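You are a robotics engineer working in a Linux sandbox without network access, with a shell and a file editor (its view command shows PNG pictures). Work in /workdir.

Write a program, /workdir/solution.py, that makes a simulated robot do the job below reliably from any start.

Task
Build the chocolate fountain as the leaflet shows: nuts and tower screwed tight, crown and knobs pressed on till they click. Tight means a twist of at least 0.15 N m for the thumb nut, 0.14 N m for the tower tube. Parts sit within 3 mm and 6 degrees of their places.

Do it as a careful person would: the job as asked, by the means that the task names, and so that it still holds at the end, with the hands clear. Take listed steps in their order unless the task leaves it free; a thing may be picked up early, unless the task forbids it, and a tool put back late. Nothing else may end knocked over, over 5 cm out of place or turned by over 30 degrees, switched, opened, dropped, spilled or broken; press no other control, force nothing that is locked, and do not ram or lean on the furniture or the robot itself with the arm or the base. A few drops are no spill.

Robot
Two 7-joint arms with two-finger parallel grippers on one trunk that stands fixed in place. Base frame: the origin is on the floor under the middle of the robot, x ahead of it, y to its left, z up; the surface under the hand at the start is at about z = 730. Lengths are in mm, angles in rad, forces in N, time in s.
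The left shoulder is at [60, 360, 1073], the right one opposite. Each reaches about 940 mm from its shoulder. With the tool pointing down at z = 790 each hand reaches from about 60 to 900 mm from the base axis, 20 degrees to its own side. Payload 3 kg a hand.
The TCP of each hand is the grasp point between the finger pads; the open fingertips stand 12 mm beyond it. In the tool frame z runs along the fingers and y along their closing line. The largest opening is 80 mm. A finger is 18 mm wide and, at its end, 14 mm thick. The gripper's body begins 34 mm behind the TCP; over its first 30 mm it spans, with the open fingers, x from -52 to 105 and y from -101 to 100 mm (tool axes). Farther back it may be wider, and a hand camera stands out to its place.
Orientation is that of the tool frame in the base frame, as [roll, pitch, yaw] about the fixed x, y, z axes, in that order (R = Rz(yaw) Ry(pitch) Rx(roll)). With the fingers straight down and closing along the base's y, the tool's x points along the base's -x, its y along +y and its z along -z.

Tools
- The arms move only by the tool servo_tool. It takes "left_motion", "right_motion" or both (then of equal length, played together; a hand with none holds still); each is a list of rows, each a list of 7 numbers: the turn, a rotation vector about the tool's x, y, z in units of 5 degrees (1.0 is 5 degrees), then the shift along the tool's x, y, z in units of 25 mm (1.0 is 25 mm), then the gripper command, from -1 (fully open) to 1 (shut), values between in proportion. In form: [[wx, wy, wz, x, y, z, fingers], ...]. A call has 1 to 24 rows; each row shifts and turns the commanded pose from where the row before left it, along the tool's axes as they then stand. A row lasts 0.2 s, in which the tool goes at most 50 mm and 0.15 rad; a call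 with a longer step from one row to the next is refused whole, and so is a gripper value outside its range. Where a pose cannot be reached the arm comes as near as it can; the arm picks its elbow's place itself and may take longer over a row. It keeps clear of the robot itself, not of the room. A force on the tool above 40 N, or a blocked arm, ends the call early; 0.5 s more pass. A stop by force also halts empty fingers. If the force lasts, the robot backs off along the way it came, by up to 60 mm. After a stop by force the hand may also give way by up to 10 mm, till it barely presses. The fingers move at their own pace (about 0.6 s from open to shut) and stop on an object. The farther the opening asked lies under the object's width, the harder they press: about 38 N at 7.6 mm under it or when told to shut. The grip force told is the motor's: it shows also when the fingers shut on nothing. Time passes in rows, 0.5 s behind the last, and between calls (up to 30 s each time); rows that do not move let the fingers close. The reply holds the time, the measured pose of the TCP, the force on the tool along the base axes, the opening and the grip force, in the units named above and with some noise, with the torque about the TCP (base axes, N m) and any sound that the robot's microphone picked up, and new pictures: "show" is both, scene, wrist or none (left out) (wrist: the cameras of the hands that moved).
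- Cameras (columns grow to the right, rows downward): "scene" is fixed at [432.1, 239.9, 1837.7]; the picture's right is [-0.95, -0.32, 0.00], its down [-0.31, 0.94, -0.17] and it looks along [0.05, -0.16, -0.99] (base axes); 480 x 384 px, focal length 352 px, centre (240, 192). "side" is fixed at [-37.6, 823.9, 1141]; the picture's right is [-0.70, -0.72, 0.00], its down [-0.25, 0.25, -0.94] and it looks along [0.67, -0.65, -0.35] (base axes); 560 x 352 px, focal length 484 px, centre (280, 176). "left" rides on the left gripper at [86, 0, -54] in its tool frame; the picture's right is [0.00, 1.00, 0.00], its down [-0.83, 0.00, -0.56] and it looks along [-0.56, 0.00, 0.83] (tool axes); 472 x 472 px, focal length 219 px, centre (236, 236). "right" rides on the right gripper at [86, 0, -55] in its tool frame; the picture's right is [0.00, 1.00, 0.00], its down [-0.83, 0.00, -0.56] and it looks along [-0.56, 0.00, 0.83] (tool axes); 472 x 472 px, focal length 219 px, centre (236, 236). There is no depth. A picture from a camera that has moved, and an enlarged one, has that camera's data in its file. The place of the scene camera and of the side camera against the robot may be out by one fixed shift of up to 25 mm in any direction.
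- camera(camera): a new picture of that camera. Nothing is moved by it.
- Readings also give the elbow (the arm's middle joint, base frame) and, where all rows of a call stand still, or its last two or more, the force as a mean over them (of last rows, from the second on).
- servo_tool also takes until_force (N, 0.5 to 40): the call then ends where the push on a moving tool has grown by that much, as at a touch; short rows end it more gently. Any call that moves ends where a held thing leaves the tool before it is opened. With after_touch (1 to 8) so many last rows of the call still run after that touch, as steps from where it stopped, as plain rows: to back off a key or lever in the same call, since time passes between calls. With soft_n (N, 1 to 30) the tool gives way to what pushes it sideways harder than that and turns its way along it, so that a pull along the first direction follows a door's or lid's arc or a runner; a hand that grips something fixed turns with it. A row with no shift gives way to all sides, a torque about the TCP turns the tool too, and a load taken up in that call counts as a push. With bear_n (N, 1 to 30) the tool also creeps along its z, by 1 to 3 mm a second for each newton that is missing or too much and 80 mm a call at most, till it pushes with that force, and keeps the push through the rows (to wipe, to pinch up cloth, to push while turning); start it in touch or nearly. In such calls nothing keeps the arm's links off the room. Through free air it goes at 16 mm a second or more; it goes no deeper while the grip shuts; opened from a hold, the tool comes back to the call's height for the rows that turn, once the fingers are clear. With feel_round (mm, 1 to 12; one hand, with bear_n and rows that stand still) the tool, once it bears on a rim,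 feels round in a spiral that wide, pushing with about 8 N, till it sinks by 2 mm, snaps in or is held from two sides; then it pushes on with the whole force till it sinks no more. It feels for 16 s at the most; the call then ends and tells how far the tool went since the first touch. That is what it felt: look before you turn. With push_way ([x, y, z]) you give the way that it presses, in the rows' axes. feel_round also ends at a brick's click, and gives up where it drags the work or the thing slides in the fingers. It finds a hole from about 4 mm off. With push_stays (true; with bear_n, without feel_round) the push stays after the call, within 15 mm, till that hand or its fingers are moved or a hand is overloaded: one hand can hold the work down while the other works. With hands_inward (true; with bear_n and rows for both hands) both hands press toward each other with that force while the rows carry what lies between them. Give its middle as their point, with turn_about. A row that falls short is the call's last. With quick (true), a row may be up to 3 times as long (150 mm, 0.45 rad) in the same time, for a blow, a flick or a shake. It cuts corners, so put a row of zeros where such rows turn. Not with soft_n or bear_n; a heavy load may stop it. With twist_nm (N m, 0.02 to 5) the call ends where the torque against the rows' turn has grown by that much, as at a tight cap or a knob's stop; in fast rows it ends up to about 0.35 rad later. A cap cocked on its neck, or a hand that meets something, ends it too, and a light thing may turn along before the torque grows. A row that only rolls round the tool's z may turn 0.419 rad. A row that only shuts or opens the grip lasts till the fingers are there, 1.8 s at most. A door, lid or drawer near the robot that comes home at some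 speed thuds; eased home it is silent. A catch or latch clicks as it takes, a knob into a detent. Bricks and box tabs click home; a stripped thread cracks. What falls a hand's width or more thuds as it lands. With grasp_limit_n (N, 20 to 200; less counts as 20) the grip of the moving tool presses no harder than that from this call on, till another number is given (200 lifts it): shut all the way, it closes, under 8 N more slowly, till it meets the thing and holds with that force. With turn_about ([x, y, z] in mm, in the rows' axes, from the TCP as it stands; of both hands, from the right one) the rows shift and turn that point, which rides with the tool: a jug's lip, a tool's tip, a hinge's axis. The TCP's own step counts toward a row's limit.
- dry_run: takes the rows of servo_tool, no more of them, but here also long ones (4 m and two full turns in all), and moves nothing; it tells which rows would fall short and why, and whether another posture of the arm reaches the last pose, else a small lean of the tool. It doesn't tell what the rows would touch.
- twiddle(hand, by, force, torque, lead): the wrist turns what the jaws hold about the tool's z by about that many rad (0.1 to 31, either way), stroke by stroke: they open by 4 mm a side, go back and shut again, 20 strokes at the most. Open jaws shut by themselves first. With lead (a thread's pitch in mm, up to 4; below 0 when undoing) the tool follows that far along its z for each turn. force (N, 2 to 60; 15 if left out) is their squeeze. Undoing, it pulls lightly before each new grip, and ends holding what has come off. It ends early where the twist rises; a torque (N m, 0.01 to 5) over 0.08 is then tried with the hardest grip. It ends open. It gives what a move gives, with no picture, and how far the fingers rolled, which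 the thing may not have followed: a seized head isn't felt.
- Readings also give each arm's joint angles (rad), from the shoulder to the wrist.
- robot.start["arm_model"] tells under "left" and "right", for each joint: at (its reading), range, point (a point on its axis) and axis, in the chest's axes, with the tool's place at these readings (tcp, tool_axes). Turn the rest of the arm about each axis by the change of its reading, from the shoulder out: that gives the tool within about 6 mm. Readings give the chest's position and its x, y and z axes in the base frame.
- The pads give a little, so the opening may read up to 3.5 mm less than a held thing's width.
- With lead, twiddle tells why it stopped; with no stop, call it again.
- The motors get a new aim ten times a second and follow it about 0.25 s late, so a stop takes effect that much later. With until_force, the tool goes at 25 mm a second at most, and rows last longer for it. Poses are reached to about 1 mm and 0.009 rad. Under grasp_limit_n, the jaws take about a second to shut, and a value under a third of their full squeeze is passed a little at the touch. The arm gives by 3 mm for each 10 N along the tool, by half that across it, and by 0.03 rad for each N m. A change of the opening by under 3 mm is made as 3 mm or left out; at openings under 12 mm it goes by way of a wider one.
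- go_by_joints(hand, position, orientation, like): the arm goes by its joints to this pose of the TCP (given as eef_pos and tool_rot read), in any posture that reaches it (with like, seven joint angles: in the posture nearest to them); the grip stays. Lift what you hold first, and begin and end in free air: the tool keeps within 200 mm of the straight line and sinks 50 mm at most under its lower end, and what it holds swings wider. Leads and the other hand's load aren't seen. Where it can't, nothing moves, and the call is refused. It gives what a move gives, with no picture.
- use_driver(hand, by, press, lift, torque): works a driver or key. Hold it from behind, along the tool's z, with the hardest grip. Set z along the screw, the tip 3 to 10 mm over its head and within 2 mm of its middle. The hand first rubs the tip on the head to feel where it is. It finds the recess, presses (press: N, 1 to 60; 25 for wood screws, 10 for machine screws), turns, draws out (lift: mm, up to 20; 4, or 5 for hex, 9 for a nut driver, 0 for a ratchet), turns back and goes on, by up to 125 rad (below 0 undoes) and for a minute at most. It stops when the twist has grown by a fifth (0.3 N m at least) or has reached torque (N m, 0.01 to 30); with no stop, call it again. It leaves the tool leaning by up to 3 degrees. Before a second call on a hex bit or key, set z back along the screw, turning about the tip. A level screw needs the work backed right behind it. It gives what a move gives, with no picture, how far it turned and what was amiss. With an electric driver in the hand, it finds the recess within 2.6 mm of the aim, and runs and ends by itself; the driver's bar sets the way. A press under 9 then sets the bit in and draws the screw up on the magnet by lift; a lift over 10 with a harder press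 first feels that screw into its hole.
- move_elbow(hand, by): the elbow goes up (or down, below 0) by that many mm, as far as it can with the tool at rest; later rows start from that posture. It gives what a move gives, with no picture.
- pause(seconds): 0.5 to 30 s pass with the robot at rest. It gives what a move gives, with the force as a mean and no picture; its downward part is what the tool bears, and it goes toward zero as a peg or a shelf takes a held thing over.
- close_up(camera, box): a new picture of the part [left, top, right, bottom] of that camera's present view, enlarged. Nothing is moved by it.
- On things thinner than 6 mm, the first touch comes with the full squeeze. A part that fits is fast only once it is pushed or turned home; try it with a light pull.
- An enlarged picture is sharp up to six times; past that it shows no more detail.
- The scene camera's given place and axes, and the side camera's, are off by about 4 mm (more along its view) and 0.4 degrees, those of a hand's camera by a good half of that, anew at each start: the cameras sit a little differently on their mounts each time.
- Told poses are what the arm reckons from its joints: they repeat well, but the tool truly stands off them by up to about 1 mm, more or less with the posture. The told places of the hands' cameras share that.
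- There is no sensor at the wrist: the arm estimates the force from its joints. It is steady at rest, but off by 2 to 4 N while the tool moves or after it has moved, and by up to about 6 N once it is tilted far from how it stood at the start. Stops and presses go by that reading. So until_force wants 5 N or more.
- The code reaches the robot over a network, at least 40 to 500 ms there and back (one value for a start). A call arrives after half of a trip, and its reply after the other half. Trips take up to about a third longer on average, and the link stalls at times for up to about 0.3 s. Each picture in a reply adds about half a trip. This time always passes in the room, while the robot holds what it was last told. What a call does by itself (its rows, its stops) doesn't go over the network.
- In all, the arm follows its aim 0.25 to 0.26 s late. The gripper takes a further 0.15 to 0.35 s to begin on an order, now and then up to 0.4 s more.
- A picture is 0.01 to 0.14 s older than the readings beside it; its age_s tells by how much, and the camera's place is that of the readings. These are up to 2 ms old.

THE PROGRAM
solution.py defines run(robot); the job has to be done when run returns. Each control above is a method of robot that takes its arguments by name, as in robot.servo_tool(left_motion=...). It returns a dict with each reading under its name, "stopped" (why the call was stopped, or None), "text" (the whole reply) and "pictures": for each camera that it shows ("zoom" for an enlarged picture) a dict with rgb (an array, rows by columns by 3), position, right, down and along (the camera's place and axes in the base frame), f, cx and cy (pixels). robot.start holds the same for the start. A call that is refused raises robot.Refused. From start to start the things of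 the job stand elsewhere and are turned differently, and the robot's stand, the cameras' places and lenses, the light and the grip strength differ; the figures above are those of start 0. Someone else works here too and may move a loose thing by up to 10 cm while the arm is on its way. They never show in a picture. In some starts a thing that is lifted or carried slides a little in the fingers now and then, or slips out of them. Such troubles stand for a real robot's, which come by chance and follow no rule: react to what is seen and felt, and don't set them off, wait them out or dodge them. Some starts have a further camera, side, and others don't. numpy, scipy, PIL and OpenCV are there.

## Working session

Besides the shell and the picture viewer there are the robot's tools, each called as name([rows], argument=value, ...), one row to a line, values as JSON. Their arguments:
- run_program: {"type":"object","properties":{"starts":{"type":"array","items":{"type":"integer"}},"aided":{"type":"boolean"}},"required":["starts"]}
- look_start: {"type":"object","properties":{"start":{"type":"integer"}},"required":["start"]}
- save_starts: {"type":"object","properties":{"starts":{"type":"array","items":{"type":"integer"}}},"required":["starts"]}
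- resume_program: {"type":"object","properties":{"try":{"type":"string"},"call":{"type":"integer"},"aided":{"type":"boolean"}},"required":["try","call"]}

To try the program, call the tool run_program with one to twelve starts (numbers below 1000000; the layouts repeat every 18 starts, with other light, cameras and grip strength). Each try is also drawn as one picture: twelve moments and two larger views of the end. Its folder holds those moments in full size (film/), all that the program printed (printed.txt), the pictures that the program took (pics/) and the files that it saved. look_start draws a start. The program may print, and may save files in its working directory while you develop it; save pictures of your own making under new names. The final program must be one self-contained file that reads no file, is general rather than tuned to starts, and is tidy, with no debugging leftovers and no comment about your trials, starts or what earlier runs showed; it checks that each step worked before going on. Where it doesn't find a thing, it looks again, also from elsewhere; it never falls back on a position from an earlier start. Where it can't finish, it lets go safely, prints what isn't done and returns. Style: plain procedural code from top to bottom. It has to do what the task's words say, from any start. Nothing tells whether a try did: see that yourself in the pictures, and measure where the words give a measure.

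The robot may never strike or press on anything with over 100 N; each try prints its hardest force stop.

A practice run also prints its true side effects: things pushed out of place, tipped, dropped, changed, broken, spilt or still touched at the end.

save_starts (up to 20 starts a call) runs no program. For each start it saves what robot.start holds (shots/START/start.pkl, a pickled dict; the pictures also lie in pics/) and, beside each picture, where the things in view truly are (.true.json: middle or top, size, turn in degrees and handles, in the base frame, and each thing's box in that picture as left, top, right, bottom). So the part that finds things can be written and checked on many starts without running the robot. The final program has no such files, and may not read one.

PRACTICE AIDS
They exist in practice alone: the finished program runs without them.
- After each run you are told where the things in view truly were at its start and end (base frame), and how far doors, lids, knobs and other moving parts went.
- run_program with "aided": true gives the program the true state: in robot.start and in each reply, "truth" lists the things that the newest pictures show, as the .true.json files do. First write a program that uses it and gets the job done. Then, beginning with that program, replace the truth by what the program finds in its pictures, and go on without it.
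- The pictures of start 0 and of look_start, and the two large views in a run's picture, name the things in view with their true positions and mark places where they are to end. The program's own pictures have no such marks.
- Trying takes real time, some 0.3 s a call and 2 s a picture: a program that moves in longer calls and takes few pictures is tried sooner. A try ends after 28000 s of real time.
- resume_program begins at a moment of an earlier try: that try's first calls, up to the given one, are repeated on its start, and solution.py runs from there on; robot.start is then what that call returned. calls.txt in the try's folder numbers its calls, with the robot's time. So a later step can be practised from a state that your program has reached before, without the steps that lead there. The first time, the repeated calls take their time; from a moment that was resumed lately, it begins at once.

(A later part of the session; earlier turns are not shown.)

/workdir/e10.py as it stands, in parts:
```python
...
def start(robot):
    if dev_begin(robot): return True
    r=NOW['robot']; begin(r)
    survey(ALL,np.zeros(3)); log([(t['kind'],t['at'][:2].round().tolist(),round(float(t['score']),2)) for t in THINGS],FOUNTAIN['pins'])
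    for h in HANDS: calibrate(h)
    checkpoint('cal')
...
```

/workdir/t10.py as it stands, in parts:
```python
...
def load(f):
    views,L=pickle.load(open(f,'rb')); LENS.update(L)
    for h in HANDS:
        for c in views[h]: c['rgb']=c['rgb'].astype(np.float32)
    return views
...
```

```bash
cd /workdir; cat src/60_build.py; cat dev_tail.py e11.py; cat lg.sh sh.sh ed.py
```

```text
# ---------------------------------------------------------------- fitting parts to the fountain

def marks_for(kind, place):
    """What to aim by when fitting a part: an outline in the base's frame."""
    fitted = dict(FOUNTAIN["on"])
    if kind.endswith("knob"):
        points, tangents = outline([(16.4, 24), (14.25, 24)])
        return placed(joined((points * (1, 1.11, 1), tangents * (1, 1.11, 1)), outline([(2, 35)])), place * (1, 1, 0), np.eye(3))
    if "tube" in fitted:
        return outline([(radius, z + fitted[name][2]) for name in ("tube", "auger") if name in fitted for radius, z in PARTS[name]["rings"]])
    if kind == "tube":
        return outline([(radius, z + fitted["foot"][2]) for radius, z in PARTS["foot"]["rings"]])
    free = [stud for stud in STUDS if all(apart(stud, there) > 5 for _, there in FOUNTAIN["on"])]
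    return outline([(6, 62), (1.5, 75)] + [(1.7, 69.5, x, y) for x, y, _ in free], 0.6)


def take_aim(hand, kind, place, axes):
    """Look at the fountain from above the place, with the tool turned as it will be, and note where exactly it stands."""
    marks = marks_for(kind, place)
    point = on_base(np.append(place[:2], marks[0][:, 2].max()))
    aside = 0.55 * axes @ HELD[hand]["at"] * (1, 1, 0) if kind == "basin" else 0
    travel(hand, *sight_pose(hand, point + aside, axes, 45))
    swivel = (0.06 if kind == "basin" else 0.025) * (np.ptp(marks[0][:, :2], axis=0).max() > 45)
    camera = look(hand, on_base(marks[0]), 14)
    fits = [locate(camera, marks, FOUNTAIN["at"], FOUNTAIN["axes"], np.array([3, 3, 0.3, 0, 0, swivel]) * (k, k, 1, 1, 1, k))
            for k in (1, 4)]
    at, base_axes, share = fits[fits[1][2] > fits[0][2] + 0.1]
    if share < 0.35:
        raise Trouble(f"the place for the {kind} was not seen")
    FOUNTAIN.update(at=np.append(at[:2], TABLE), axes=base_axes)


def seatings(hand, held, place, mouth, margin):
    """Ways to bring a held part to its place: their merit, the part's turn on the base, and the height to let it go at."""
    kind, posts = held["kind"], all_posts()
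    for yaw in np.radians(np.arange(0, 360, 120 if "holes" in PARTS[kind] else 15)):
        at, axes = tool_for(held, on_base(place), FOUNTAIN["axes"] @ spin(yaw))
        if not in_reach(hand, at + UP * (mouth + 12 - place[2]), axes, 0.1 * margin):
            continue
        for rise in np.arange(0, mouth - place[2] - 12, 3.0) if kind.endswith(("tier", "sleeve")) else [0.0]:
            room = clearance(hand, at + UP * rise, axes, opening_for(kind), posts)
            if room > (2.5 if rise else margin) and in_reach(hand, at + UP * rise, axes, 0.1 * margin):
                yield min(room, 12) * (rise == 0) - rise / 3 - strain(hand, at, axes), spin(yaw), place[2] + rise
                break


def bring(hand, kind, place, mouth):
    """Carry the held part to just above where it first meets the fountain. Returns the height to lower it to."""
    ways = list(seatings(hand, HELD[hand], place, mouth, 0.5))
    if not ways:
        raise Trouble(f"the {kind} cannot be brought to its place")
    _, turned, lowest = max(ways, key=lambda way: way[0])
    take_aim(hand, kind, place, tool_for(HELD[hand], on_base(place), FOUNTAIN["axes"] @ turned)[1])
    check_hold(hand)
    above = on_base(np.append(place[:2], mouth + 5)), FOUNTAIN["axes"] @ turned
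    travel(hand, *tool_for(HELD[hand], *above))
    check_hold(hand)
    settle(hand, *tool_for(HELD[hand], *above))
    return TABLE + lowest


def insert(hand, height):
    """Lower the held part into its place, feeling round for the way in if it stands on a rim."""
    kind = HELD[hand]["kind"]
    loose = kind.endswith(("tier", "sleeve"))
    if lower(hand, height - (0 if loose else 3), step=2.0) > 6:
        down = -UP @ pose(hand)[1]
        play(hand, still(hand, 3), bear_n=8, feel_round=3, push_way=[float(each) for each in down])
    check_grip(hand)
    if held_pose(hand)[0][2] > height + 4:
        raise Trouble(f"the {kind} does not go into its place")


def screw_home(hand, kind, place):
    """Take the part anew, true to its thread, and turn it till it is tight."""
    pitch, length, torque = THREADS[kind]
    set_jaws(hand, NOW[hand + "_opening"] + 11)
    del HELD[hand]
    at, axes = on_base(place) + UP * (length + PARTS[kind]["grip"][0]), facing(lean_and_yaw(hand, *pose(hand))[1])
    settle(hand, at, axes)
    for _ in range(int(length / pitch) + 2):
        reply = call("twiddle", hand=hand, by=12.0, force=30, torque=torque, lead=pitch)
        if reply["stopped"]:
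            break
    JAWS[hand] = NOW[hand + "_opening"]
    at, axes = pose(hand)
    excess = wrist_roll(hand) - np.clip(wrist_roll(hand), -2, 2)
    play(hand, rows_through(hand, [(at + 35 * UP, axes), (at + 35 * UP, spin(-excess) @ axes)], 20.0) + still(hand, 2))
    if "twist" not in (reply["stopped"] or ""):
        raise Trouble(f"the {kind} did not get tight")


def clicked():
    return "snap" in NOW["sounds"] or "click" in NOW["sounds"]


def press_home(hand, kind, place):
    """Press the held part on till it clicks: in the grip, and if that will not do, with the fingertips on its top."""
    NOW["sounds"] = ""
    for force in (7, 15):
        if not clicked():
            lower(hand, TABLE + place[2] - 6, force, 1.5)
    let_go(hand)
    if not clicked():
        top = on_base(place) + UP * (height_of(kind) + 12)
        set_jaws(hand, max(2 * radius_of(kind) - 17, 0) * (kind == "crown"))
        settle(hand, top + 14 * UP, facing(lean_and_yaw(hand, *pose(hand))[1]))
        for force in (15, 30):
            if not clicked():
                glide(hand, top - 12 * UP, step=1.5, until_force=force)
        glide(hand, top + 20 * UP)
        set_jaws(hand, opening_for(kind))
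    if not clicked():
        raise Trouble(f"the {kind} did not click")


def check_seat(hand, kind, place):
    """Look at a part that was let go of, and make sure that it sits at its place."""
    at, axes = pose(hand)
    eye = (at + axes @ LENS[hand]["at"] - on_base(place)) @ FOUNTAIN["axes"]
    column = [(radius, low + there[2] - place[2], high + there[2] - place[2])
              for name, there in FOUNTAIN["on"] if name in ("tube", "auger") for radius, low, high in PARTS[name]["drums"]]
    shape = outline(PARTS[kind]["rings"])
    if not place[:2].any():
        shape = unhidden(shape, eye, [(1, 0, 1), *column])
    camera = look(hand, on_base(shape[0] + place), 14)
    at, _, share = locate(camera, shape, on_base(place), FOUNTAIN["axes"], (1, 1, 10, 0, 0, 0))
    if share < 0.3 or np.linalg.norm(at - on_base(place)) > 3:
        raise Trouble(f"the {kind} does not sit at its place")


def fit(kind, place, mouth):
    """Do one step of the leaflet."""
    hand = fetch(kind, lambda hand, held: abs(held["axes"][2, 2]) < 0.5 or any(seatings(hand, held, place, mouth, 2.5)))
    if abs(HELD[hand]["axes"][2, 2]) < 0.5:
        hand = pass_over(hand)
    lowest = bring(hand, kind, place, mouth)
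    if kind in THREADS:
        insert(hand, lowest + THREADS[kind][1])
        screw_home(hand, kind, place)
    elif kind.endswith(("crown", "knob")):
        press_home(hand, kind, place)
    else:
        insert(hand, lowest)
        let_go(hand)
    check_seat(hand, kind, place)
    FOUNTAIN["on"].append((kind, place))


# ---------------------------------------------------------------- the job

def begin(robot):
    NOW.update(robot.start, robot=robot, sounds="")
    for hand in HANDS:
        picture, (at, axes) = robot.start["pictures"][hand], pose(hand)
        LENS[hand] = {"at": (np.array(picture["position"]) - at) @ axes, "f": picture["f"],
                      "axes": axes.T @ np.column_stack([picture["right"], picture["down"], picture["along"]]),
                      "centre": np.array([picture["cx"], picture["cy"]], float), "size": np.array(picture["rgb"].shape[1::-1], float)}
        MOUNT[hand], JAWS[hand] = np.zeros(6), 80.0


def clear_hands():
    """Put down what the hands hold, and take them away from the table."""
    for hand in sorted(HANDS, key=lambda hand: hand not in HELD):
        at = pose(hand)[0]
        try:
            if hand in HELD:
                glide(hand, np.append(at[:2], max(at[2] + 20, TABLE + 260)), step=15.0)
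                check_hold(hand)
                set_down(hand)
        except Trouble as trouble:
            print(trouble)
            let_go(hand)
        park(hand)


def run(robot):
    begin(robot)
    for shift in 3 * [(0, 0, 0), (60, 50, 0), (-30, -60, -30), (90, -20, -40)]:
        try:
            survey([kind for kind, _, _ in steps_left()], np.array(shift, float))
            for hand in HANDS:
                if not MOUNT[hand].any():
                    calibrate(hand)
            for step in steps_left():
                if step[0] in ("basin", "thumb nut", "tube", "large tier"):
                    move_cornered_parts()
                fit(*step)
        except (Trouble, robot.Refused) as trouble:
            print(trouble)
        clear_hands()
        if not steps_left():
            print("The fountain is built.")
            return
    print("Not fitted:", ", ".join(kind for kind, _, _ in steps_left()))

# ================= DEV =================
import pickle as _pk, time as _time, re as _re
np.set_printoptions(precision=2,suppress=True,linewidth=170)
_LOG=open('log.txt','w')
def log(*a):
    print(*a,file=_LOG,flush=True)
class _Dev:
    def __init__(s,r,n): s.r=r; s.n=n; s.h='left'; s.start=r.start; s.Refused=r.Refused
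    def __getattr__(s,name):
        f=getattr(s.r,name)
        def g(**k):
            s.n+=1
            try: rep=f(**k)
            except s.r.Refused as e:
                log(f'#{s.n} {name} REFUSED {e}'); raise
            h=k.get('hand') or ('left' if 'left_motion' in k else 'right' if 'right_motion' in k else getattr(s,'h','left')); s.h=h
            o={a:(len(b) if a.endswith('_motion') else b) for a,b in k.items() if a not in('hand','box')}
            if h+'_eef_pos' in rep:
                t=rep['text']
                extra=[l for l in t.split('\n') if l.strip() and not _re.match(r'(t:|left_|right_|chest|truth|left joints|right joints)',l)]
                log(f"#{s.n} {name[:5]} {' '.join(f'{a}={b}' for a,b in o.items()).replace('_motion','')} t{rep['t']:.0f} {np.array(rep[h+'_eef_pos'])} F{np.array(rep[h+'_ft_force'])} M{np.array(rep[h+'_moment'])} o{rep[h+'_opening']} g{rep[h+'_grip_force']}",' | '.join(extra)[:400])
            elif name=='dry_run': log(f'#{s.n} dry',rep['text'][:200])
            return rep
        return g
_N=[0]
def overlay(c,P,name,col=(0,255,0)):
    im=np.ascontiguousarray(c['rgb'][...,::-1].astype(np.uint8))
    for q in project(c,P)-0.5:
        if abs(q).max()<3000: cv2.circle(im,(int(q[0]*8),int(q[1]*8)),8,col,-1,cv2.LINE_AA,3)
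    _N[0]+=1
    cv2.imwrite(f'o{NOW["robot"].n:03d}_{_N[0]:03d}_{name}.jpg',im,[1,88])
_locate=locate
def locate(camera,shape,near,axes,*a,**k):
    r=_locate(camera,shape,near,axes,*a,**k)
    if camera['rgb'].shape[0]>600 or _Q[0]: return r
    log('    loc',r[0],'moved',r[0]-near,'tilt',np.degrees(lean_of(r[1][:,2])[:2]),'dyaw',round(np.degrees(turn_of(r[1]@axes.T)[2]),1),'share',round(r[2],2))
    overlay(camera,placed(shape,r[0],r[1])[0],'loc')
    return r
_Q=[0]
_find_part=find_part
def find_part(camera,kind,at,axes,*a):
    _Q[0]=1; r=_find_part(camera,kind,at,axes,*a); _Q[0]=0
    if camera['rgb'].shape[0]<=600:
        log('    find',kind,r[0],'moved',r[0]-at,'share',round(r[2],2))
        overlay(camera,placed(shape_of(kind,camera['at'],r[0],r[1]),r[0],r[1])[0],'find')
    return r
_camera_from=camera_from
def camera_from(picture,hand):
    c=_camera_from(picture,hand)
    _pk.dump(dict(c,rgb=cv2.imencode('.png',picture['rgb'])[1]),open(f'c{NOW["robot"].n:03d}.pkl','wb'))
    return c
_solve_mount=solve_mount
def solve_mount(hand,*a):
    r=_solve_mount(hand,*a); log('    mount',hand,MOUNT[hand][:3],np.degrees(MOUNT[hand][3:]),'misfit',round(r,2)); return r
_STATE=('JAWS','LENS','MOUNT','HELD','THINGS','FOUNTAIN','CLUTTER','MISTAKEN','FAILED')
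X={}
def checkpoint(name):
    n=NOW['robot'].n
    _pk.dump((n,{k:globals()[k] for k in _STATE+('X',)},{k:v for k,v in NOW.items() if k not in('robot','pictures','truth','text')}),open(f'ck_{name}.pkl','wb'))
    log(f'=== checkpoint {name} call {n}')
def dev_begin(robot):
    if _RESUME:
        n,st,now=_pk.loads(_RESUME)
        for k,v in st.items():
            g=globals()[k]
            g.extend(v) if isinstance(g,list) else g.update(v)
        NOW.update(now); NOW.update(robot.start); NOW['robot']=_Dev(robot,n)
        return True
    NOW.update(robot.start); NOW['robot']=_Dev(robot,0)
    return False
import traceback
QUICK=True
_fit=fit
def fit(kind,place,mouth):
    log('--',kind,'t',NOW['t'])
    try: _fit(kind,place,mouth)
    except Trouble as e:
        log('!! TROUBLE',e); X['n']=X.get('n',0)+1
        if X['n']>=4: raise RuntimeError('dev stop')
        raise
    checkpoint(f'{len(FOUNTAIN["on"]):02d}')
_survey=survey
def survey(w,s):
    _survey(w,s); log('SURVEY',[(t['kind'],t['at'][:2].round().tolist(),round(float(t['score']),2)) for t in THINGS],'MISSING',[k for k in set(w) if w.count(k)>sum(t['kind']==k for t in THINGS)])
_screw=screw_home
def screw_home(hand,kind,place):
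    if QUICK and kind=='thumb nut' and len(FOUNTAIN['on'])!=3+int(LENS['left']['f'])%3:
        set_jaws(hand,35); del HELD[hand]; X['loose']=1
        at, axes = pose(hand); excess = wrist_roll(hand) - np.clip(wrist_roll(hand), -2, 2)
        play(hand, rows_through(hand, [(at + 35 * UP, axes), (at + 35 * UP, spin(-excess) @ axes)], 20.0) + still(hand, 2)); return
    _screw(hand,kind,place)
_seat=check_seat
def check_seat(hand,kind,place):
    try: _seat(hand,kind,place)
    except Trouble as e: log('?? SEAT',e,'(loose)'*X.get('loose',0))
    X['loose']=0
_run=run
_begin=begin
def begin(robot):
    if not _RESUME: _begin(robot)
def run(robot):
    dev_begin(robot); NOW['sounds']=''
    try: _run(NOW['robot'])
    except Exception: log(traceback.format_exc()[-900:]); print('EXC',traceback.format_exc()[-200:])
    log('END',len(FOUNTAIN['on']),NOW['t'])
_sd=set_down
def set_down(hand):
    log('-- (set down',HELD[hand]['kind'],')'); r=_sd(hand); log('   put at',r['at']); return r
_mc=move_cornered_parts
def move_cornered_parts():
    try: _mc()
    except Trouble as e:
        log('!! TROUBLE early',e); X['n']=X.get('n',0)+1
        if X['n']>=4: raise RuntimeError('dev stop')
        raise
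_pu=pick_up
def pick_up(h,thing,at,axes):
    log('   pick',thing['kind'],h,at,'lean',round(np.linalg.norm(lean_of(-axes[:,2])),2),'room',round(clearance(h,at,axes,opening_for(thing['kind']),all_posts(thing)),1)); return _pu(h,thing,at,axes)
_ch=check_hold
def check_hold(h):
    a=HELD[h]; _ch(h); b=HELD[h]; d=np.linalg.norm(a['at']-b['at']); t=np.degrees(np.linalg.norm(np.cross(a['axes'][:,2],b['axes'][:,2])))
    if a is b: log('?? HOLD not seen',a['kind'])
    elif d>2 or t>3: log('?? HOLD moved',a['kind'],b['at']-a['at'],round(t,1))
#!/bin/bash
# brief log: only the unusual
grep -E '^(--|!!|\?\?|SURVEY|END|Traceback)|stopped|heard|REFUSED|fall short|out of reach|bear_n' runs/$1/log.txt | grep -vE 'loose\)|until_force=7.0.*the force on the tool changed' | sed -E 's/ M\[[^]]*\]//; s/the force on the tool changed by as much as was asked.*/force/; s/SURVEY.*MISSING/SURVEY MISSING/; s/twidd.* t[0-9]+ \[[^]]*\] F.*rolled/twiddle/; s/ +/ /g; s/\| stopped: the twist.*/tight/' | cut -c1-${2:-170} | awk '/^-- /{printf "%s; ", $0; next}{print}'; echo
#!/bin/bash
# sh.sh run cols size pattern
cd /workdir/runs/$1; python3 ../../mos.py ../../v/a.png $2 $3 ${@:4}
def sub(f,a,b):
    f='/workdir/src/'+f if f[0].isdigit() else f
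    import glob; f=glob.glob(f+'*')[0] if not f.endswith('.py') else f
    s=open(f).read(); assert s.count(a)==1,(f,s.count(a),a); open(f,'w').write(s.replace(a,b))
def func(f,name,new):
    import glob,re; f=glob.glob('/workdir/src/'+f+'*')[0]; s=open(f).read()
    m=re.search(r'^def '+name+r'\(.*?(?=\n\n\n|\n*\Z)',s,re.S|re.M); assert m,name
    open(f,'w').write(s[:m.start()]+new.strip('\n')+s[m.end():])
```

```bash
cd /workdir; grep -n -B8 -A2 'TROUBLE' runs/030_start54/log.txt | cut -c1-220; ls runs/030_start54 | head -60 | tr '\n' ' '
```

```text
103-#87 servo right=2 t181 [671.  147.2 830.5] F[1.3 0.  0.4] M[-0.1   0.19  0.01] o36.5 g0.1 
104-    loc [671.18 148.67 782.38] moved [-0.1   0.15 -0.62] tilt [0. 0.] dyaw -0.0 share 0.89
105-=== checkpoint 02 call 88
106--- foot t 180.9
107-#89 servo right=21 t187 [ 377.  -517.8 1061.7] F[ 1.   1.3 -0.4] M[-0.14  0.05 -0.06] o36.5 g0.1 
108-#90 dry every row is in reach
109-#91 servo left=15 t191 [762.4 252.7 840.7] F[-1.3 -1.4  1. ] M[ 0.18 -0.28  0.05] o80.0 g0.2 
110-    find foot [746.04 319.95 730.  ] moved [0.92 0.84 0.  ] share 0.05
111:!! TROUBLE the foot is not where it was seen
112-#93 servo left=15 t196 [ 378.8  519.  1059.9] F[-0.7  0.3 -0.5] M[ 0.1  -0.08  0.  ] o80.0 g0.1 
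113-#94 servo show=wrist left=10 right=10 t199 [ 558.6  331.6 1199. ] F[-1.4 -0.8  0.8] M[ 0.26 -0.25 -0.01] o80.0 g0.1 
c001.pkl c002.pkl c003.pkl c008.pkl c012.pkl c016.pkl c018.pkl c020.pkl c022.pkl c025.pkl c027.pkl c029.pkl c031.pkl c035.pkl c036.pkl c050.pkl c051.pkl c058.pkl c059.pkl c061.pkl c069.pkl c073.pkl c074.pkl c081.pkl c082.pkl c084.pkl c088.pkl c092.pkl c094.pkl c095.pkl c096.pkl c101.pkl c105.pkl c110.pkl c111.pkl c118.pkl c119.pkl c121.pkl c126.pkl c129.pkl c130.pkl c137.pkl c138.pkl c140.pkl c150.pkl c153.pkl c154.pkl c162.pkl c163.pkl c165.pkl c169.pkl c172.pkl c173.pkl c181.pkl c182.pkl c184.pkl c189.pkl c193.pkl c194.pkl c201.pkl 
```

```bash
cd /workdir; grep -n -B10 -A1 'TROUBLE' runs/030_start55/log.txt | cut -c1-260 | head -70; cat off.py mos.py
```

```text
110-    find foot [820.11  78.26 730.01] moved [-1.   -0.78  0.01] share 0.82
111-    find foot [820.1   78.28 730.03] moved [-0.01  0.02  0.02] share 0.8
112-#94 dry every row is in reach
113-   pick foot left [820.1   78.28 752.15] lean 0.3 room 2.3
114-#95 servo left=4 t158 [820.8  78.3 785.6] F[-0.3  4.2 15.3] M[-1.13  1.17 -0.17] o55.1 g0.1 
115-#96 servo left=3 t160 [821.1  78.3 785.1] F[-2.3  8.3 26.4] M[-1.8   2.06 -0.77] o55.1 g0.0 
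116-#97 servo left=3 t161 [821.6  78.2 785.5] F[-2.1 11.9 32.2] M[-2.45  2.86 -1.19] o55.1 g0.0 
117-#98 servo left=3 t162 [822.   77.8 786.4] F[0.7 4.2 1.9] M[-0.53  0.01 -0.06] o55.1 g0.0 stops so far: 1, the hardest at 40 N | stopped in row 3 (left hand): the force on the tool passed its limit at 40 N (the readings are from after the stop); the command
118-#99 servo left=3 t163 [822.1  78.4 784.7] F[ 1.6  3.9 11.7] M[-0.93  1.16 -0.02] o55.1 g0.1 stops so far: 1, the hardest at 40 N
119-#100 servo left=6 until_force=9 t164 [822.2  77.9 782.8] F[0.1 3.5 3.2] M[-0.75  0.34 -0.02] o55.1 g0.0 stops so far: 1, the hardest at 40 N | stopped in row 3 (left hand): the force on the tool changed by as much as was asked; the commanded pose now lies 
120:!! TROUBLE the fingers met something on their way to the foot
121-#101 servo left=20 t169 [ 373.7  513.4 1058.6] F[1.3 1.6 0.5] M[-0.26  0.18 -0.2 ] o55.1 g0.1 stops so far: 1, the hardest at 40 N
--
152-    find foot [580.63 160.69 729.99] moved [-0.    0.04 -0.  ] share 0.86
153-#136 dry every row is in reach
154-   pick foot left [580.63 160.69 749.99] lean 0.0 room 40.0
155-#137 servo left=5 t243 [580.8 161.  777.9] F[-1.9  2.9  2.8] M[-0.56 -0.5   0.11] o55.1 g0.0 stops so far: 1, the hardest at 40 N
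156-#138 servo left=5 until_force=9 t245 [580.3 160.2 749.6] F[0.6 2.6 0.7] M[-0.37 -0.01 -0.07] o55.1 g0.1 stops so far: 1, the hardest at 40 N
157-#139 servo left=1 t247 [580.1 160.2 749.6] F[1.  3.  0.5] M[-0.4   0.05 -0.14] o42.5 g41.1 stops so far: 1, the hardest at 40 N
158-#140 servo left=3 t248 [580.7 161.  789.7] F[-0.7  1.6  1.2] M[-0.31  0.03 -0.18] o42.5 g40.7 stops so far: 1, the hardest at 40 N
159-#141 servo left=11 t251 [719.  -65.1 851.6] F[-0.3  3.  -0.5] M[-0.53  0.03 -0.07] o42.5 g40.9 stops so far: 1, the hardest at 40 N
160-    loc [718.76 -64.56 729.97] moved [-0.69  0.5  -0.03] tilt [0. 0.] dyaw 0.2 share 0.22
161-    loc [718.49 -64.6  730.  ] moved [-0.96  0.46 -0.  ] tilt [ 0. -0.] dyaw 0.5 share 0.18
162:!! TROUBLE the place for the foot was not seen
163-#143 servo left=10 t254 [719.  -65.4 988.9] F[ 1.1  3.1 -2.2] M[-0.4   0.05 -0.01] o42.5 g39.9 stops so far: 1, the hardest at 40 N
--
186-    find foot [520.52  59.26 730.02] moved [-0.09  0.03  0.01] share 0.88
187-#170 dry every row is in reach
188-   pick foot left [520.52  59.26 750.02] lean 0.0 room 40.0
189-#171 servo left=5 t315 [520.9  59.2 777.4] F[-0.7  0.8  2.3] M[-0.22  0.01 -0.01] o55.1 g0.1 stops so far: 1, the hardest at 40 N
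190-#172 servo left=5 until_force=9 t317 [521.2  59.3 749.5] F[0.1 0.7 1.8] M[-0.2  -0.14  0.11] o55.1 g0.0 stops so far: 1, the hardest at 40 N
191-#173 servo left=1 t319 [521.2  59.4 749.4] F[0.  0.8 1.8] M[-0.23 -0.12  0.1 ] o42.5 g41.5 stops so far: 1, the hardest at 40 N
192-#174 servo left=3 t320 [520.   59.6 789.8] F[ 0.4  2.5 -1.4] M[-0.39 -0.21 -0.21] o42.5 g41.1 stops so far: 1, the hardest at 40 N
193-#175 servo left=10 t323 [730.7 -78.6 850.3] F[-1.   2.7 -1.4] M[-0.47 -0.04  0.2 ] o42.5 g41.0 stops so far: 1, the hardest at 40 N
194-    loc [718.68 -65.04 729.99] moved [-0.77  0.02 -0.01] tilt [-0.  0.] dyaw 0.4 share 0.25
195-    loc [718.53 -65.05 730.  ] moved [-0.92  0.01 -0.  ] tilt [-0.  0.] dyaw 0.7 share 0.26
196:!! TROUBLE the place for the foot was not seen
197-#177 servo left=10 t326 [727.9 -77.5 989.9] F[ 0.4  2.6 -0.3] M[-0.31  0.07 -0.09] o42.5 g41.3 stops so far: 1, the hardest at 40 N
--
246-    find thumb nut [ 732.73 -206.08  729.98] moved [-0.06 -0.01 -0.01] share 0.69
247-#224 dry every row is in reach
248-   pick thumb nut right [ 732.73 -206.08  763.11] lean 0.3 room 14.5
249-#225 servo right=6 t426 [ 732.1 -206.   783.1] F[0.5 3.7 2.8] M[-0.26  0.01  0.27] o37.4 g0.1 stops so far: 1, the hardest at 40 N
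250-#226 servo right=4 until_force=9 t427 [ 732.8 -206.8  763.3] F[-1.7  1.8  2.7] M[-0.19 -0.2   0.11] o37.4 g0.0 stops so far: 1, the hardest at 40 N
251-#227 servo right=1 t428 [ 732.7 -206.7  763.2] F[-1.8  1.6  2.6] M[-0.17 -0.21  0.11] o23.8 g40.5 stops so far: 1, the hardest at 40 N
252-#228 servo right=3 t430 [ 732.5 -205.5  803.4] F[-0.1  2.3  2.3] M[-0.22 -0.07  0.11] o23.8 g41.2 stops so far: 1, the hardest at 40 N
253-#229 servo right=18 t434 [834.7 -28.6 849.6] F[-0.7 -0.2  0. ] M[ 0.   -0.1  -0.06] o23.8 g40.7 stops so far: 1, the hardest at 40 N
254-    loc [716.25 -66.55 730.  ] moved [-2.5  -1.74 -0.  ] tilt [-0. -0.] dyaw 0.4 share 0.0
255-    loc [716.41 -66.25 730.  ] moved [-2.34 -1.44 -0.  ] tilt [-0. -0.] dyaw -0.2 share 0.0
256:!! TROUBLE the place for the thumb nut was not seen
257-e 1370, in fit
import glob,json,pickle,time
exec(''.join(open(f).read() for f in sorted(glob.glob('/workdir/src/*.py'))))
np.set_printoptions(precision=2,suppress=True,linewidth=170)
from PIL import Image
def ldjson(n,mount,opening=80):
    p=json.load(open(n+'.json')); p['rgb']=np.array(Image.open(n+'.png').convert('RGB'))
    return p
def ldcam(f):
    c=pickle.load(open(f,'rb')); c['rgb']=cv2.imdecode(c['rgb'],1).astype(np.float32); return c
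def draw(c,P,size=472):
    im=np.ascontiguousarray(c['rgb'][...,::-1].astype(np.uint8))
    for q in project(c,P)-0.5:
        if abs(q).max()<3000: cv2.circle(im,(int(q[0]*8),int(q[1]*8)),8,(0,255,0),-1,cv2.LINE_AA,3)
    return cv2.resize(im,(size,size),interpolation=cv2.INTER_AREA)
def sheet(L,cols,out='/workdir/v/a.png'):
    L=list(L)
    while len(L)%cols: L.append(L[0]*0)
    cv2.imwrite(out,np.vstack([np.hstack(L[i:i+cols]) for i in range(0,len(L),cols)]))
def truth(s):
    th={}
    for f in glob.glob(f'/workdir/shots/{s%18}/pics/*.true.json'):
        for t in json.load(open(f))['things']: th[(t['name'],tuple(t['centre']))]=t
    return list(th.values())
def scan(c,at,A,z,r0,r1):
    L=np.sqrt(c['rgb'].mean(2)+10); rs=np.arange(r0,r1,.05); an=np.linspace(0,6.28,180)
    P=at+np.stack([rs[:,None]*np.cos(an),rs[:,None]*np.sin(an),z+0*rs[:,None]*an],-1)@A.T
    g=abs(np.gradient(sample(L,project(c,P)),axis=0)); g=np.minimum(g,np.percentile(g,90)).mean(1)
    return [(round(float(rs[i]),2),round(float(g[i]/g.max()),2)) for i in range(3,len(g)-3) if g[i]==g[i-3:i+4].max() and g[i]>.5*g.max()]
import sys
from PIL import Image, ImageDraw
def mos(files,out,cols=3,size=None,rot=False):
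    ims=[Image.open(f).convert('RGB') for f in files]
    if rot: ims=[i.rotate(180) for i in ims]
    if size: ims=[i.resize((size,int(size*i.size[1]/i.size[0])),Image.LANCZOS) for i in ims]
    w=max(i.size[0] for i in ims);h=max(i.size[1] for i in ims)
    M=Image.new('RGB',(w*cols,h*((len(ims)+cols-1)//cols)))
    for k,(i,f) in enumerate(zip(ims,files)):
        M.paste(i,((k%cols)*w,(k//cols)*h)); ImageDraw.Draw(M).text(((k%cols)*w+3,(k//cols)*h+3),f.split('/')[-1],fill=(255,255,0))
    M.save(out)
if __name__=='__main__':
    mos(sys.argv[4:],sys.argv[1],int(sys.argv[2]),int(sys.argv[3]) or None)
```

```bash
cd /workdir; ls runs/030_start55/o1[47]* runs/030_start55/o23* runs/030_start54/o092*; grep -n 'TROUBLE' -B3 runs/030_start70/log.txt | cut -c1-200; ls runs/030_start55 runs/030_start55/film | grep -v -E '^[co][0-9]'
```

```text
runs/030_start54/o092_029_find.jpg
runs/030_start55/o142_035_loc.jpg
runs/030_start55/o142_036_loc.jpg
runs/030_start55/o144_037_loc.jpg
runs/030_start55/o144_038_loc.jpg
runs/030_start55/o176_041_loc.jpg
runs/030_start55/o176_042_loc.jpg
runs/030_start55/o178_043_loc.jpg
runs/030_start55/o178_044_loc.jpg
runs/030_start55/o230_056_loc.jpg
runs/030_start55/o230_057_loc.jpg
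278-   pick large tier left [810.5  303.57 758.98] lean 0.0 room 40.0
279-#218 servo left=4 t600 [810.9 303.4 781.4] F[0.4 0.9 0.1] M[-0.2   0.24 -0.21] o55.5 g0.1 
280-#219 servo left=4 until_force=9 t602 [811.4 303.8 769.2] F[1.2 0.2 1.6] M[-0.09  0.22 -0.18] o55.5 g0.1 stopped in row 4 (left hand): the force on the tool changed by as much as was asked; the com
281:!! TROUBLE the fingers met something on their way to the large tier
--
301-#244 servo left=15 t650 [753.3  -8.2 979.1] F[ 0.8  0.1 -0.4] M[ 0.18  0.1  -0.08] o42.2 g32.7 
302-    loc [712.38  -1.39 730.  ] moved [ 0.89 -0.32  0.  ] tilt [ 0. -0.] dyaw 0.0 share 0.17
303-    loc [712.39  -1.39 730.  ] moved [ 0.9  -0.32 -0.  ] tilt [ 0. -0.] dyaw 0.0 share 0.18
304:!! TROUBLE the place for the large tier was not seen
--
336-#279 servo left=12 t708 [751.1 -17.6 979.1] F[ 0.2  0.1 -1.1] M[-0.11  0.26 -0.14] o42.2 g33.3 
337-    loc [712.57  -1.43 730.  ] moved [ 1.07 -0.36  0.  ] tilt [ 0. -0.] dyaw -0.0 share 0.18
338-    loc [712.58  -1.45 730.  ] moved [ 1.09 -0.37  0.  ] tilt [ 0. -0.] dyaw -0.0 share 0.18
339:!! TROUBLE the place for the large tier was not seen
--
370-#313 servo left=12 t767 [750.1 -18.4 980.5] F[-0.4 -1.  -0.5] M[ 0.04  0.03 -0.02] o41.1 g31.7 
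371-    loc [712.35  -1.24 730.  ] moved [ 0.86 -0.17  0.  ] tilt [ 0. -0.] dyaw -0.0 share 0.18
372-    loc [712.37  -1.24 730.  ] moved [ 0.88 -0.17  0.  ] tilt [ 0. -0.] dyaw -0.0 share 0.18
373:!! TROUBLE the place for the large tier was not seen
runs/030_start55:
calls.txt
ck_01.pkl
ck_02.pkl
ck_03.pkl
film
film.png
log.txt
pics
printed.txt
solution.py

runs/030_start55/film:
00_0s.png
01_49s.png
02_70s.png
03_90s.png
04_107s.png
05_128s.png
06_144s.png
07_175s.png
08_237s.png
09_306s.png
10_384s.png
11_434s.png
```

```bash
cd /workdir; python3 mos.py v/a.png 3 400 runs/030_start54/o092_029_find.jpg runs/030_start55/o142_035_loc.jpg runs/030_start55/o176_041_loc.jpg runs/030_start55/o230_056_loc.jpg $(ls runs/030_start70/o245*|head -1) runs/030_start55/film/07_175s.png
```

```text
(no output)
```

View /workdir/v/a.png

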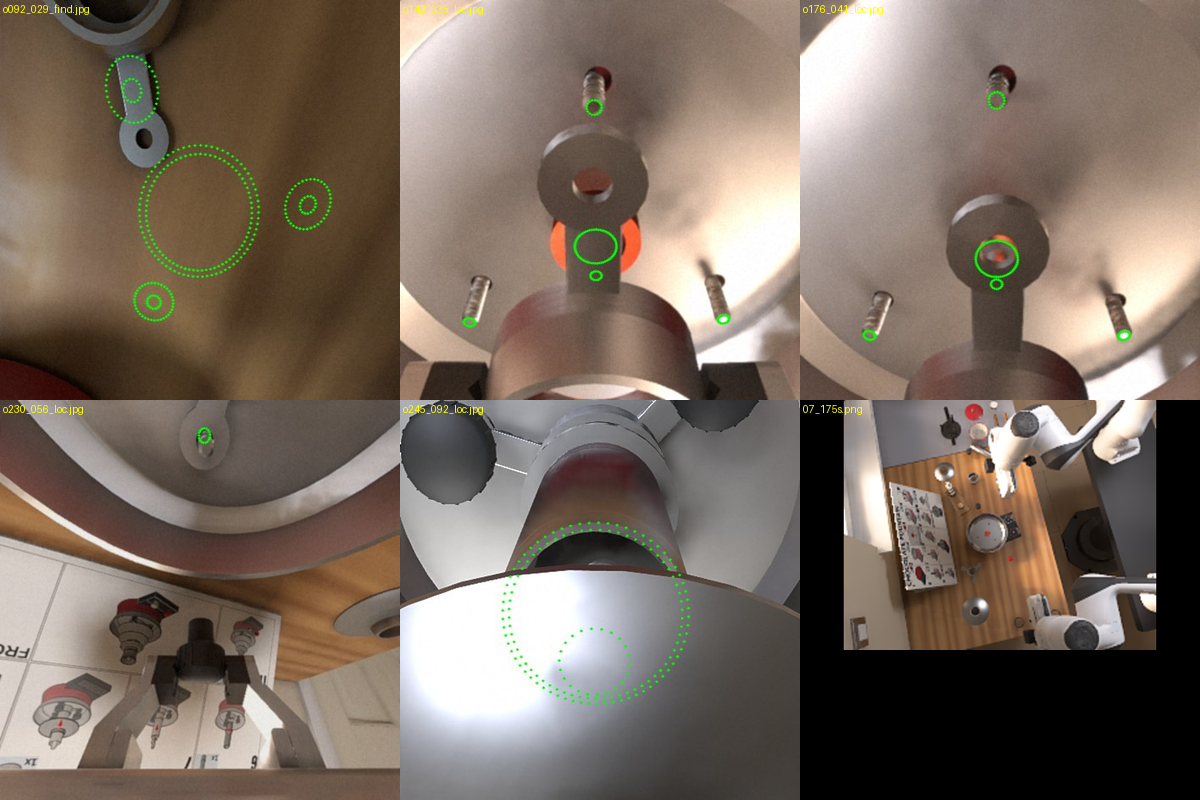

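```bash
cd /workdir; grep -n -m1 -B22 -A8 'out of reach' runs/030_start59/log.txt | grep -v ' loc ' | sed -E 's/ M\[[^]]*\]//' | cut -c1-330; python3 -c "
import pickle,numpy as np
s=pickle.load(open('shots/0/start.pkl','rb'))
for h in ('left','right'):
  m=s['arm_model'][h]; print(m.keys() if isinstance(m,dict) else type(m))
  for j in m['joints']: print(h,j)
import glob
for i in range(0,18,3):
  s=pickle.load(open(f'shots/{i}/start.pkl','rb')); print(i,s['left_joint angles'],s['right_joint angles'])
"
```

```text
221--- tube t 489.6
222-#179 dry every row is in reach
223-#180 servo right=7 t494 [460.2 -27.1 874.6] F[-1.8  0.2  0.2] o80.2 g0.1 
224-    find tube [ 380.71 -126.47  754.13] moved [-2.02  2.98  1.04] share 0.76
225-    find tube [ 380.69 -126.44  754.26] moved [-0.02  0.03  0.13] share 0.76
226-#183 dry every row is in reach
227-   pick tube right [415.9  -80.48 750.76] lean 0.06 room 40.0
228-#184 servo right=5 t498 [416.  -80.1 796.3] F[-0.1  1.1  0.2] o47.1 g0.0 
229-#185 servo right=8 until_force=9 t501 [415.7 -80.9 750.2] F[1.1 0.4 1.8] o47.1 g0.1 
230-#186 servo right=1 t503 [415.7 -81.  750. ] F[0.9 0.5 1.3] o33.8 g31.6 
231-#187 servo right=3 t505 [415.4 -80.6 791.5] F[ 0.2  2.3 -2.9] o33.8 g32.1 
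232-#188 servo right=10 t508 [480.5 -45.8 851.9] F[-0.8 -0.5 -2.9] o33.8 g32.3 
235-#190 servo left=15 t513 [480.1  22.9 920.2] F[-2.7  1.2  1.5] o60.4 g0.1 
237-#192 servo left=3 t515 [481.3  15.6 915.8] F[-2.   0.   1.7] o60.4 g0.1 
238-#193 servo left=6 until_force=9 t517 [480.7  -8.7 889.5] F[-1.8  1.5  2.4] o60.4 g0.0 
239-#194 servo left=1 t519 [480.5  -8.7 889.3] F[-2.   1.3  2.8] o34.6 g32.2 
240-#195 servo right=1 t521 [480.4 -45.6 851.8] F[-0.7 -0.7 -1.1] o60.0 g0.0 
241-#196 servo right=3 t522 [480.1 -95.5 901.2] F[-0.7 -0.4 -1.7] o60.0 g0.1 
242-#197 servo right=15 t526 [ 381.  -520.8 1058.6] F[ 0.7 -0.2 -0.3] o60.0 g0.0 
243:#198 servo left=11 t529 [652.8 -30.6 939.5] F[ 0.1 -0.1 -0.3] o34.6 g31.9 left hand out of reach, approached as far as the arm can: row 8 (row 8: joint 1 at its end (1 is at the shoulder); short by 5.0 mm and 0.017 rad)
248-?? HOLD moved tube [-2.27  1.16 -0.22] 0.6
249-#201 servo left=4 t532 [652.7 -30.8 940.3] F[ 0.1  0.  -0.3] o34.6 g32.2 left hand out of reach, approached as far as the arm can: row 1 (row 1: joint 1 at its end (1 is at the shoulder); short by 10.0 mm and 0.035 rad)
250-!! TROUBLE the left hand did not get where it was sent
251-#202 servo left=4 t533 [653.4 -29.8 958.4] F[ 0.8 -0.7 -1.1] o34.6 g31.9 left hand out of reach, approached as far as the arm can: row 2 (row 2: joint 1 at its end (1 is at the shoulder); short by 6.0 mm and 0.0 rad)
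dict_keys(['at', 'range', 'point', 'axis', 'slides', 'tcp', 'tool_axes'])Traceback (most recent call last):
  File "<string>", line 6, in <module>
    for j in m['joints']: print(h,j)
             ~^^^^^^^^^^
KeyError: 'joints'
```

```bash
cd /workdir; python3 -c "
import pickle,numpy as np
np.set_printoptions(precision=2,suppress=True,linewidth=170)
s=pickle.load(open('shots/0/start.pkl','rb'))
for h in ('left','right'):
  m=s['arm_model'][h]
  for k in ('at','range','point','axis'): print(h,k,np.array(m[k]).tolist() if k=='range' else np.array(m[k]).round(2).tolist())
for i in range(0,18,3):
  s=pickle.load(open(f'shots/{i}/start.pkl','rb')); print(i,s['left_joint angles'],s['right_joint angles'])
"; sed -n 243,262p runs/030_start59/log.txt | sed -E 's/ M\[[^]]*\]//' | cut -c1-150 | tail -12; head -c 600 runs/030_start59/calls.txt
```

```text
left at [0.05, -0.72, 0.02, 2.69, 0.01, 1.16, 0.06]
left range [[-2.86234, 2.86234], [-1.72788, 1.72788], [-2.86234, 2.86234], [0.10472, 3.03687], [-2.86234, 2.86234], [-0.57596, 3.12414], [-3.64774, 2.07694]]
left point [[60.0, 360.0, 0.0], [60.0, 360.0, 0.0], [-147.1, 370.7, 238.5], [-85.0, 366.2, 292.6], [299.7, 342.7, 216.9], [299.7, 342.7, 216.9], [387.6, 337.5, 109.9]]
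left axis [[0.0, 0.0, -1.0], [0.05, 1.0, 0.0], [0.66, -0.03, -0.75], [0.06, 1.0, 0.01], [-0.92, 0.05, 0.39], [0.06, 1.0, -0.0], [-0.0, 0.0, 1.0]]
right at [0.3, 0.26, 0.1, 1.93, -0.03, 0.96, 0.42]
right range [[-2.86234, 2.86234], [-1.72788, 1.72788], [-2.86234, 2.86234], [0.10472, 3.03687], [-2.86234, 2.86234], [-0.57596, 3.12414], [-3.64774, 2.07694]]
right point [[60.0, -360.0, 0.0], [60.0, -360.0, 0.0], [137.6, -335.6, 305.3], [211.0, -304.3, 284.2], [542.4, -161.2, 129.5], [542.4, -161.2, 129.5], [622.9, -125.8, 22.4]]
right axis [[0.0, 0.0, 1.0], [-0.3, 0.95, 0.0], [0.25, 0.08, 0.97], [-0.39, 0.92, 0.02], [0.75, 0.33, -0.58], [-0.4, 0.92, -0.0], [-0.0, -0.0, -1.0]]
0 [0.052, -0.716, 0.016, 2.691, 0.01, 1.164, 0.059] [0.305, 0.26, 0.096, 1.929, -0.03, 0.955, 0.415]
3 [0.216, 0.023, 0.096, 2.211, -0.002, 0.908, 0.314] [0.243, -0.232, 0.127, 2.321, 0.033, 1.051, 0.351]
6 [0.154, -0.251, 0.136, 2.375, 0.042, 1.018, 0.264] [0.274, -0.035, 0.073, 2.325, 0.003, 0.85, 0.346]
9 [0.068, -0.264, 0.091, 2.559, 0.031, 0.846, 0.134] [0.101, 0.185, 0.087, 1.915, -0.017, 1.042, 0.195]
12 [0.08, -0.03, 0.129, 2.347, 0.005, 0.824, 0.206] [0.133, 0.173, 0.082, 1.941, -0.017, 1.026, 0.223]
15 [0.171, 0.234, 0.091, 1.831, -0.024, 1.079, 0.271] [0.094, -0.173, 0.077, 2.307, 0.016, 1.005, 0.162]
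#202 servo left=4 t533 [653.4 -29.8 958.4] F[ 0.8 -0.7 -1.1] o34.6 g31.9 left hand out of reach, approached as far as the arm can: row 2 (row 2: joint
    loc [654.83 -35.47 848.18] moved [ 0.17 -0.13  0.14] tilt [-2.35 -0.32] dyaw 0.0 share 0.81
    loc [654.69 -34.56 848.13] moved [0.03 0.78 0.08] tilt [-1.55 -0.23] dyaw 0.2 share 0.71
-- (set down tube )
#204 dry every row is in reach
#205 servo left=8 t537 [618.5 121.2 880.5] F[ 0.3  0.3 -0.3] o34.6 g31.9 
#206 servo left=1 t538 [619.3 120.8 850. ] F[0.3 0.7 1.3] o34.6 g32.1 
#207 servo left=7 until_force=7.0 t541 [619.1 121.  840.2] F[ 0.3 -0.4  1.8] o34.6 g32.7 stopped in row 7 (left hand): the force on the tool changed b
#208 servo left=1 t543 [619.1 121.  840.2] F[ 0.3 -0.3  1.9] o45.6 g0.0 
#209 servo left=3 t544 [619.1 121.5 884.9] F[-0.2  0.   0.5] o45.6 g0.0 
   put at [620. 120. 730.]
#210 servo left=14 t548 [ 378.7  519.4 1059.3] F[0.4 0.5 0.6] o45.6 g0.2 
1 2.0 s servo_tool
2 4.2 s servo_tool
3 6.5 s servo_tool
4 8.9 s servo_tool
5 9.3 s close_up
6 9.9 s close_up
7 10.6 s close_up
8 11.2 s close_up
9 11.9 s close_up
10 12.5 s close_up
11 13.1 s close_up
12 13.8 s close_up
13 46.9 s servo_tool
14 50.0 s servo_tool
15 53.3 s servo_tool
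16 53.7 s close_up
17 57.6 s servo_tool
18 58.0 s close_up
19 61.9 s servo_tool
20 62.3 s close_up
21 66.2 s servo_tool
22 66.7 s close_up
23 70.3 s servo_tool
24 73.1 s servo_tool
25 73.5 s close_up
26 77.4 s servo_tool
27 77.8 s close_up
28 81.6 s servo_tool
29 82.0 s close_up
30 85.9 s servo_tool
31 86.4 s close
```

```bash
cd /workdir; awk '/^-- /{k=$0} /^=== checkpoint|SEAT/{print k, "|", prev, "|", $0} {prev=$0}' runs/030_start54/log.txt | sed -E 's/tilt.*dyaw [-0-9.]+//' | cut -c1-150; grep -n -B3 'SEAT the auger' runs/030_start54/log.txt | cut -c1-100
```

```text
-- basin t 116.4 |     loc [670.92 150.15 780.76] moved [0.48 0.63 0.76]  share 0.65 | === checkpoint 01 call 69
-- seal t 149.5 |     loc [671.18 148.67 782.38] moved [-0.1   0.15 -0.62]  share 0.89 | === checkpoint 02 call 88
-- foot t 244.4 |     loc [670.73 149.   783.45] moved [ 0.55 -0.25  0.45]  share 0.87 | === checkpoint 03 call 126
-- thumb nut t 273.4 |     loc [713.57 146.51 787.73] moved [-0.02 -0.07  0.73]  share 0.56 | === checkpoint 04 call 150
-- thumb nut t 476.4 |     loc [650.19 187.38 791.58] moved [-0.   -0.    4.58]  share 0.88 | ?? SEAT the thumb nut does not sit at its place (loose)
-- thumb nut t 476.4 | ?? SEAT the thumb nut does not sit at its place (loose) | === checkpoint 05 call 169
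-- thumb nut t 504.6 |     loc [645.12 111.89 792.24] moved [ 0.22 -0.23  5.24]  share 0.71 | ?? SEAT the thumb nut does not sit at its place (loose)
-- thumb nut t 504.6 | ?? SEAT the thumb nut does not sit at its place (loose) | === checkpoint 06 call 189
-- tube t 532.5 |     loc [668.67 148.78 791.79] moved [ 0.21  0.43 -0.21]  share 0.85 | === checkpoint 07 call 222
-- auger t 685.4 |     loc [667.63 148.49 792.17] moved [-0.72 -0.66  0.17]  share 0.14 | ?? SEAT the auger does not sit at its place 
-- auger t 685.4 | ?? SEAT the auger does not sit at its place  | === checkpoint 08 call 246
-- large tier t 731.0 |     loc [667.93 149.07 822.27] moved [-0.13  0.05  0.97]  share 0.74 | === checkpoint 09 call 267
-- sleeve t 766.1 |     loc [668.13 148.95 848.01] moved [-0.05  0.02 -0.29]  share 0.71 | === checkpoint 10 call 286
-- medium tier t 797.9 |     loc [668.8  148.13 851.96] moved [-0.02  0.35  0.66]  share 0.68 | === checkpoint 11 call 309
-- sleeve t 840.9 |     loc [668.55 149.13 877.59] moved [0.21 0.21 1.29]  share 0.77 | === checkpoint 12 call 332
-- small tier t 880.8 |     loc [668.14 149.49 881.93] moved [-0.01  0.21  0.53]  share 0.68 | === checkpoint 13 call 351
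-- crown t 912.5 |     loc [668.51 149.16 907.74] moved [0.34 0.01 0.74]  share 0.74 | === checkpoint 14 call 370
-- red knob t 943.7 |     loc [558.63 190.14 755.07] moved [-0.14  0.11  1.07]  share 0.92 | === checkpoint 15 call 395
-- white knob t 985.1 |     loc [553.18 124.92 754.62] moved [-0.17 -0.13  0.62]  share 0.57 | === checkpoint 16 call 422
304-#244 servo left=1 t730 [670.3 147.4 932.2] F[-1.7 -1.2 -0.7] M[ 0.39 -0.23  0.02] o23.0 g0.1 
305-#245 servo left=2 t731 [669.8 147.5 966.9] F[-0.4 -1.8 -0.3] M[ 0.41 -0.1  -0.12] o23.0 g0.1 
306-    loc [667.63 148.49 792.17] moved [-0.72 -0.66  0.17] tilt [ 0. -0.] dyaw 0.0 share 0.14
307:?? SEAT the auger does not sit at its place 
```

```bash
cd /workdir; ./sh.sh 030_start54 4 340 o246* o150* o267* o309* o370* o395* o422* o069*
```

```text
(no output)
```

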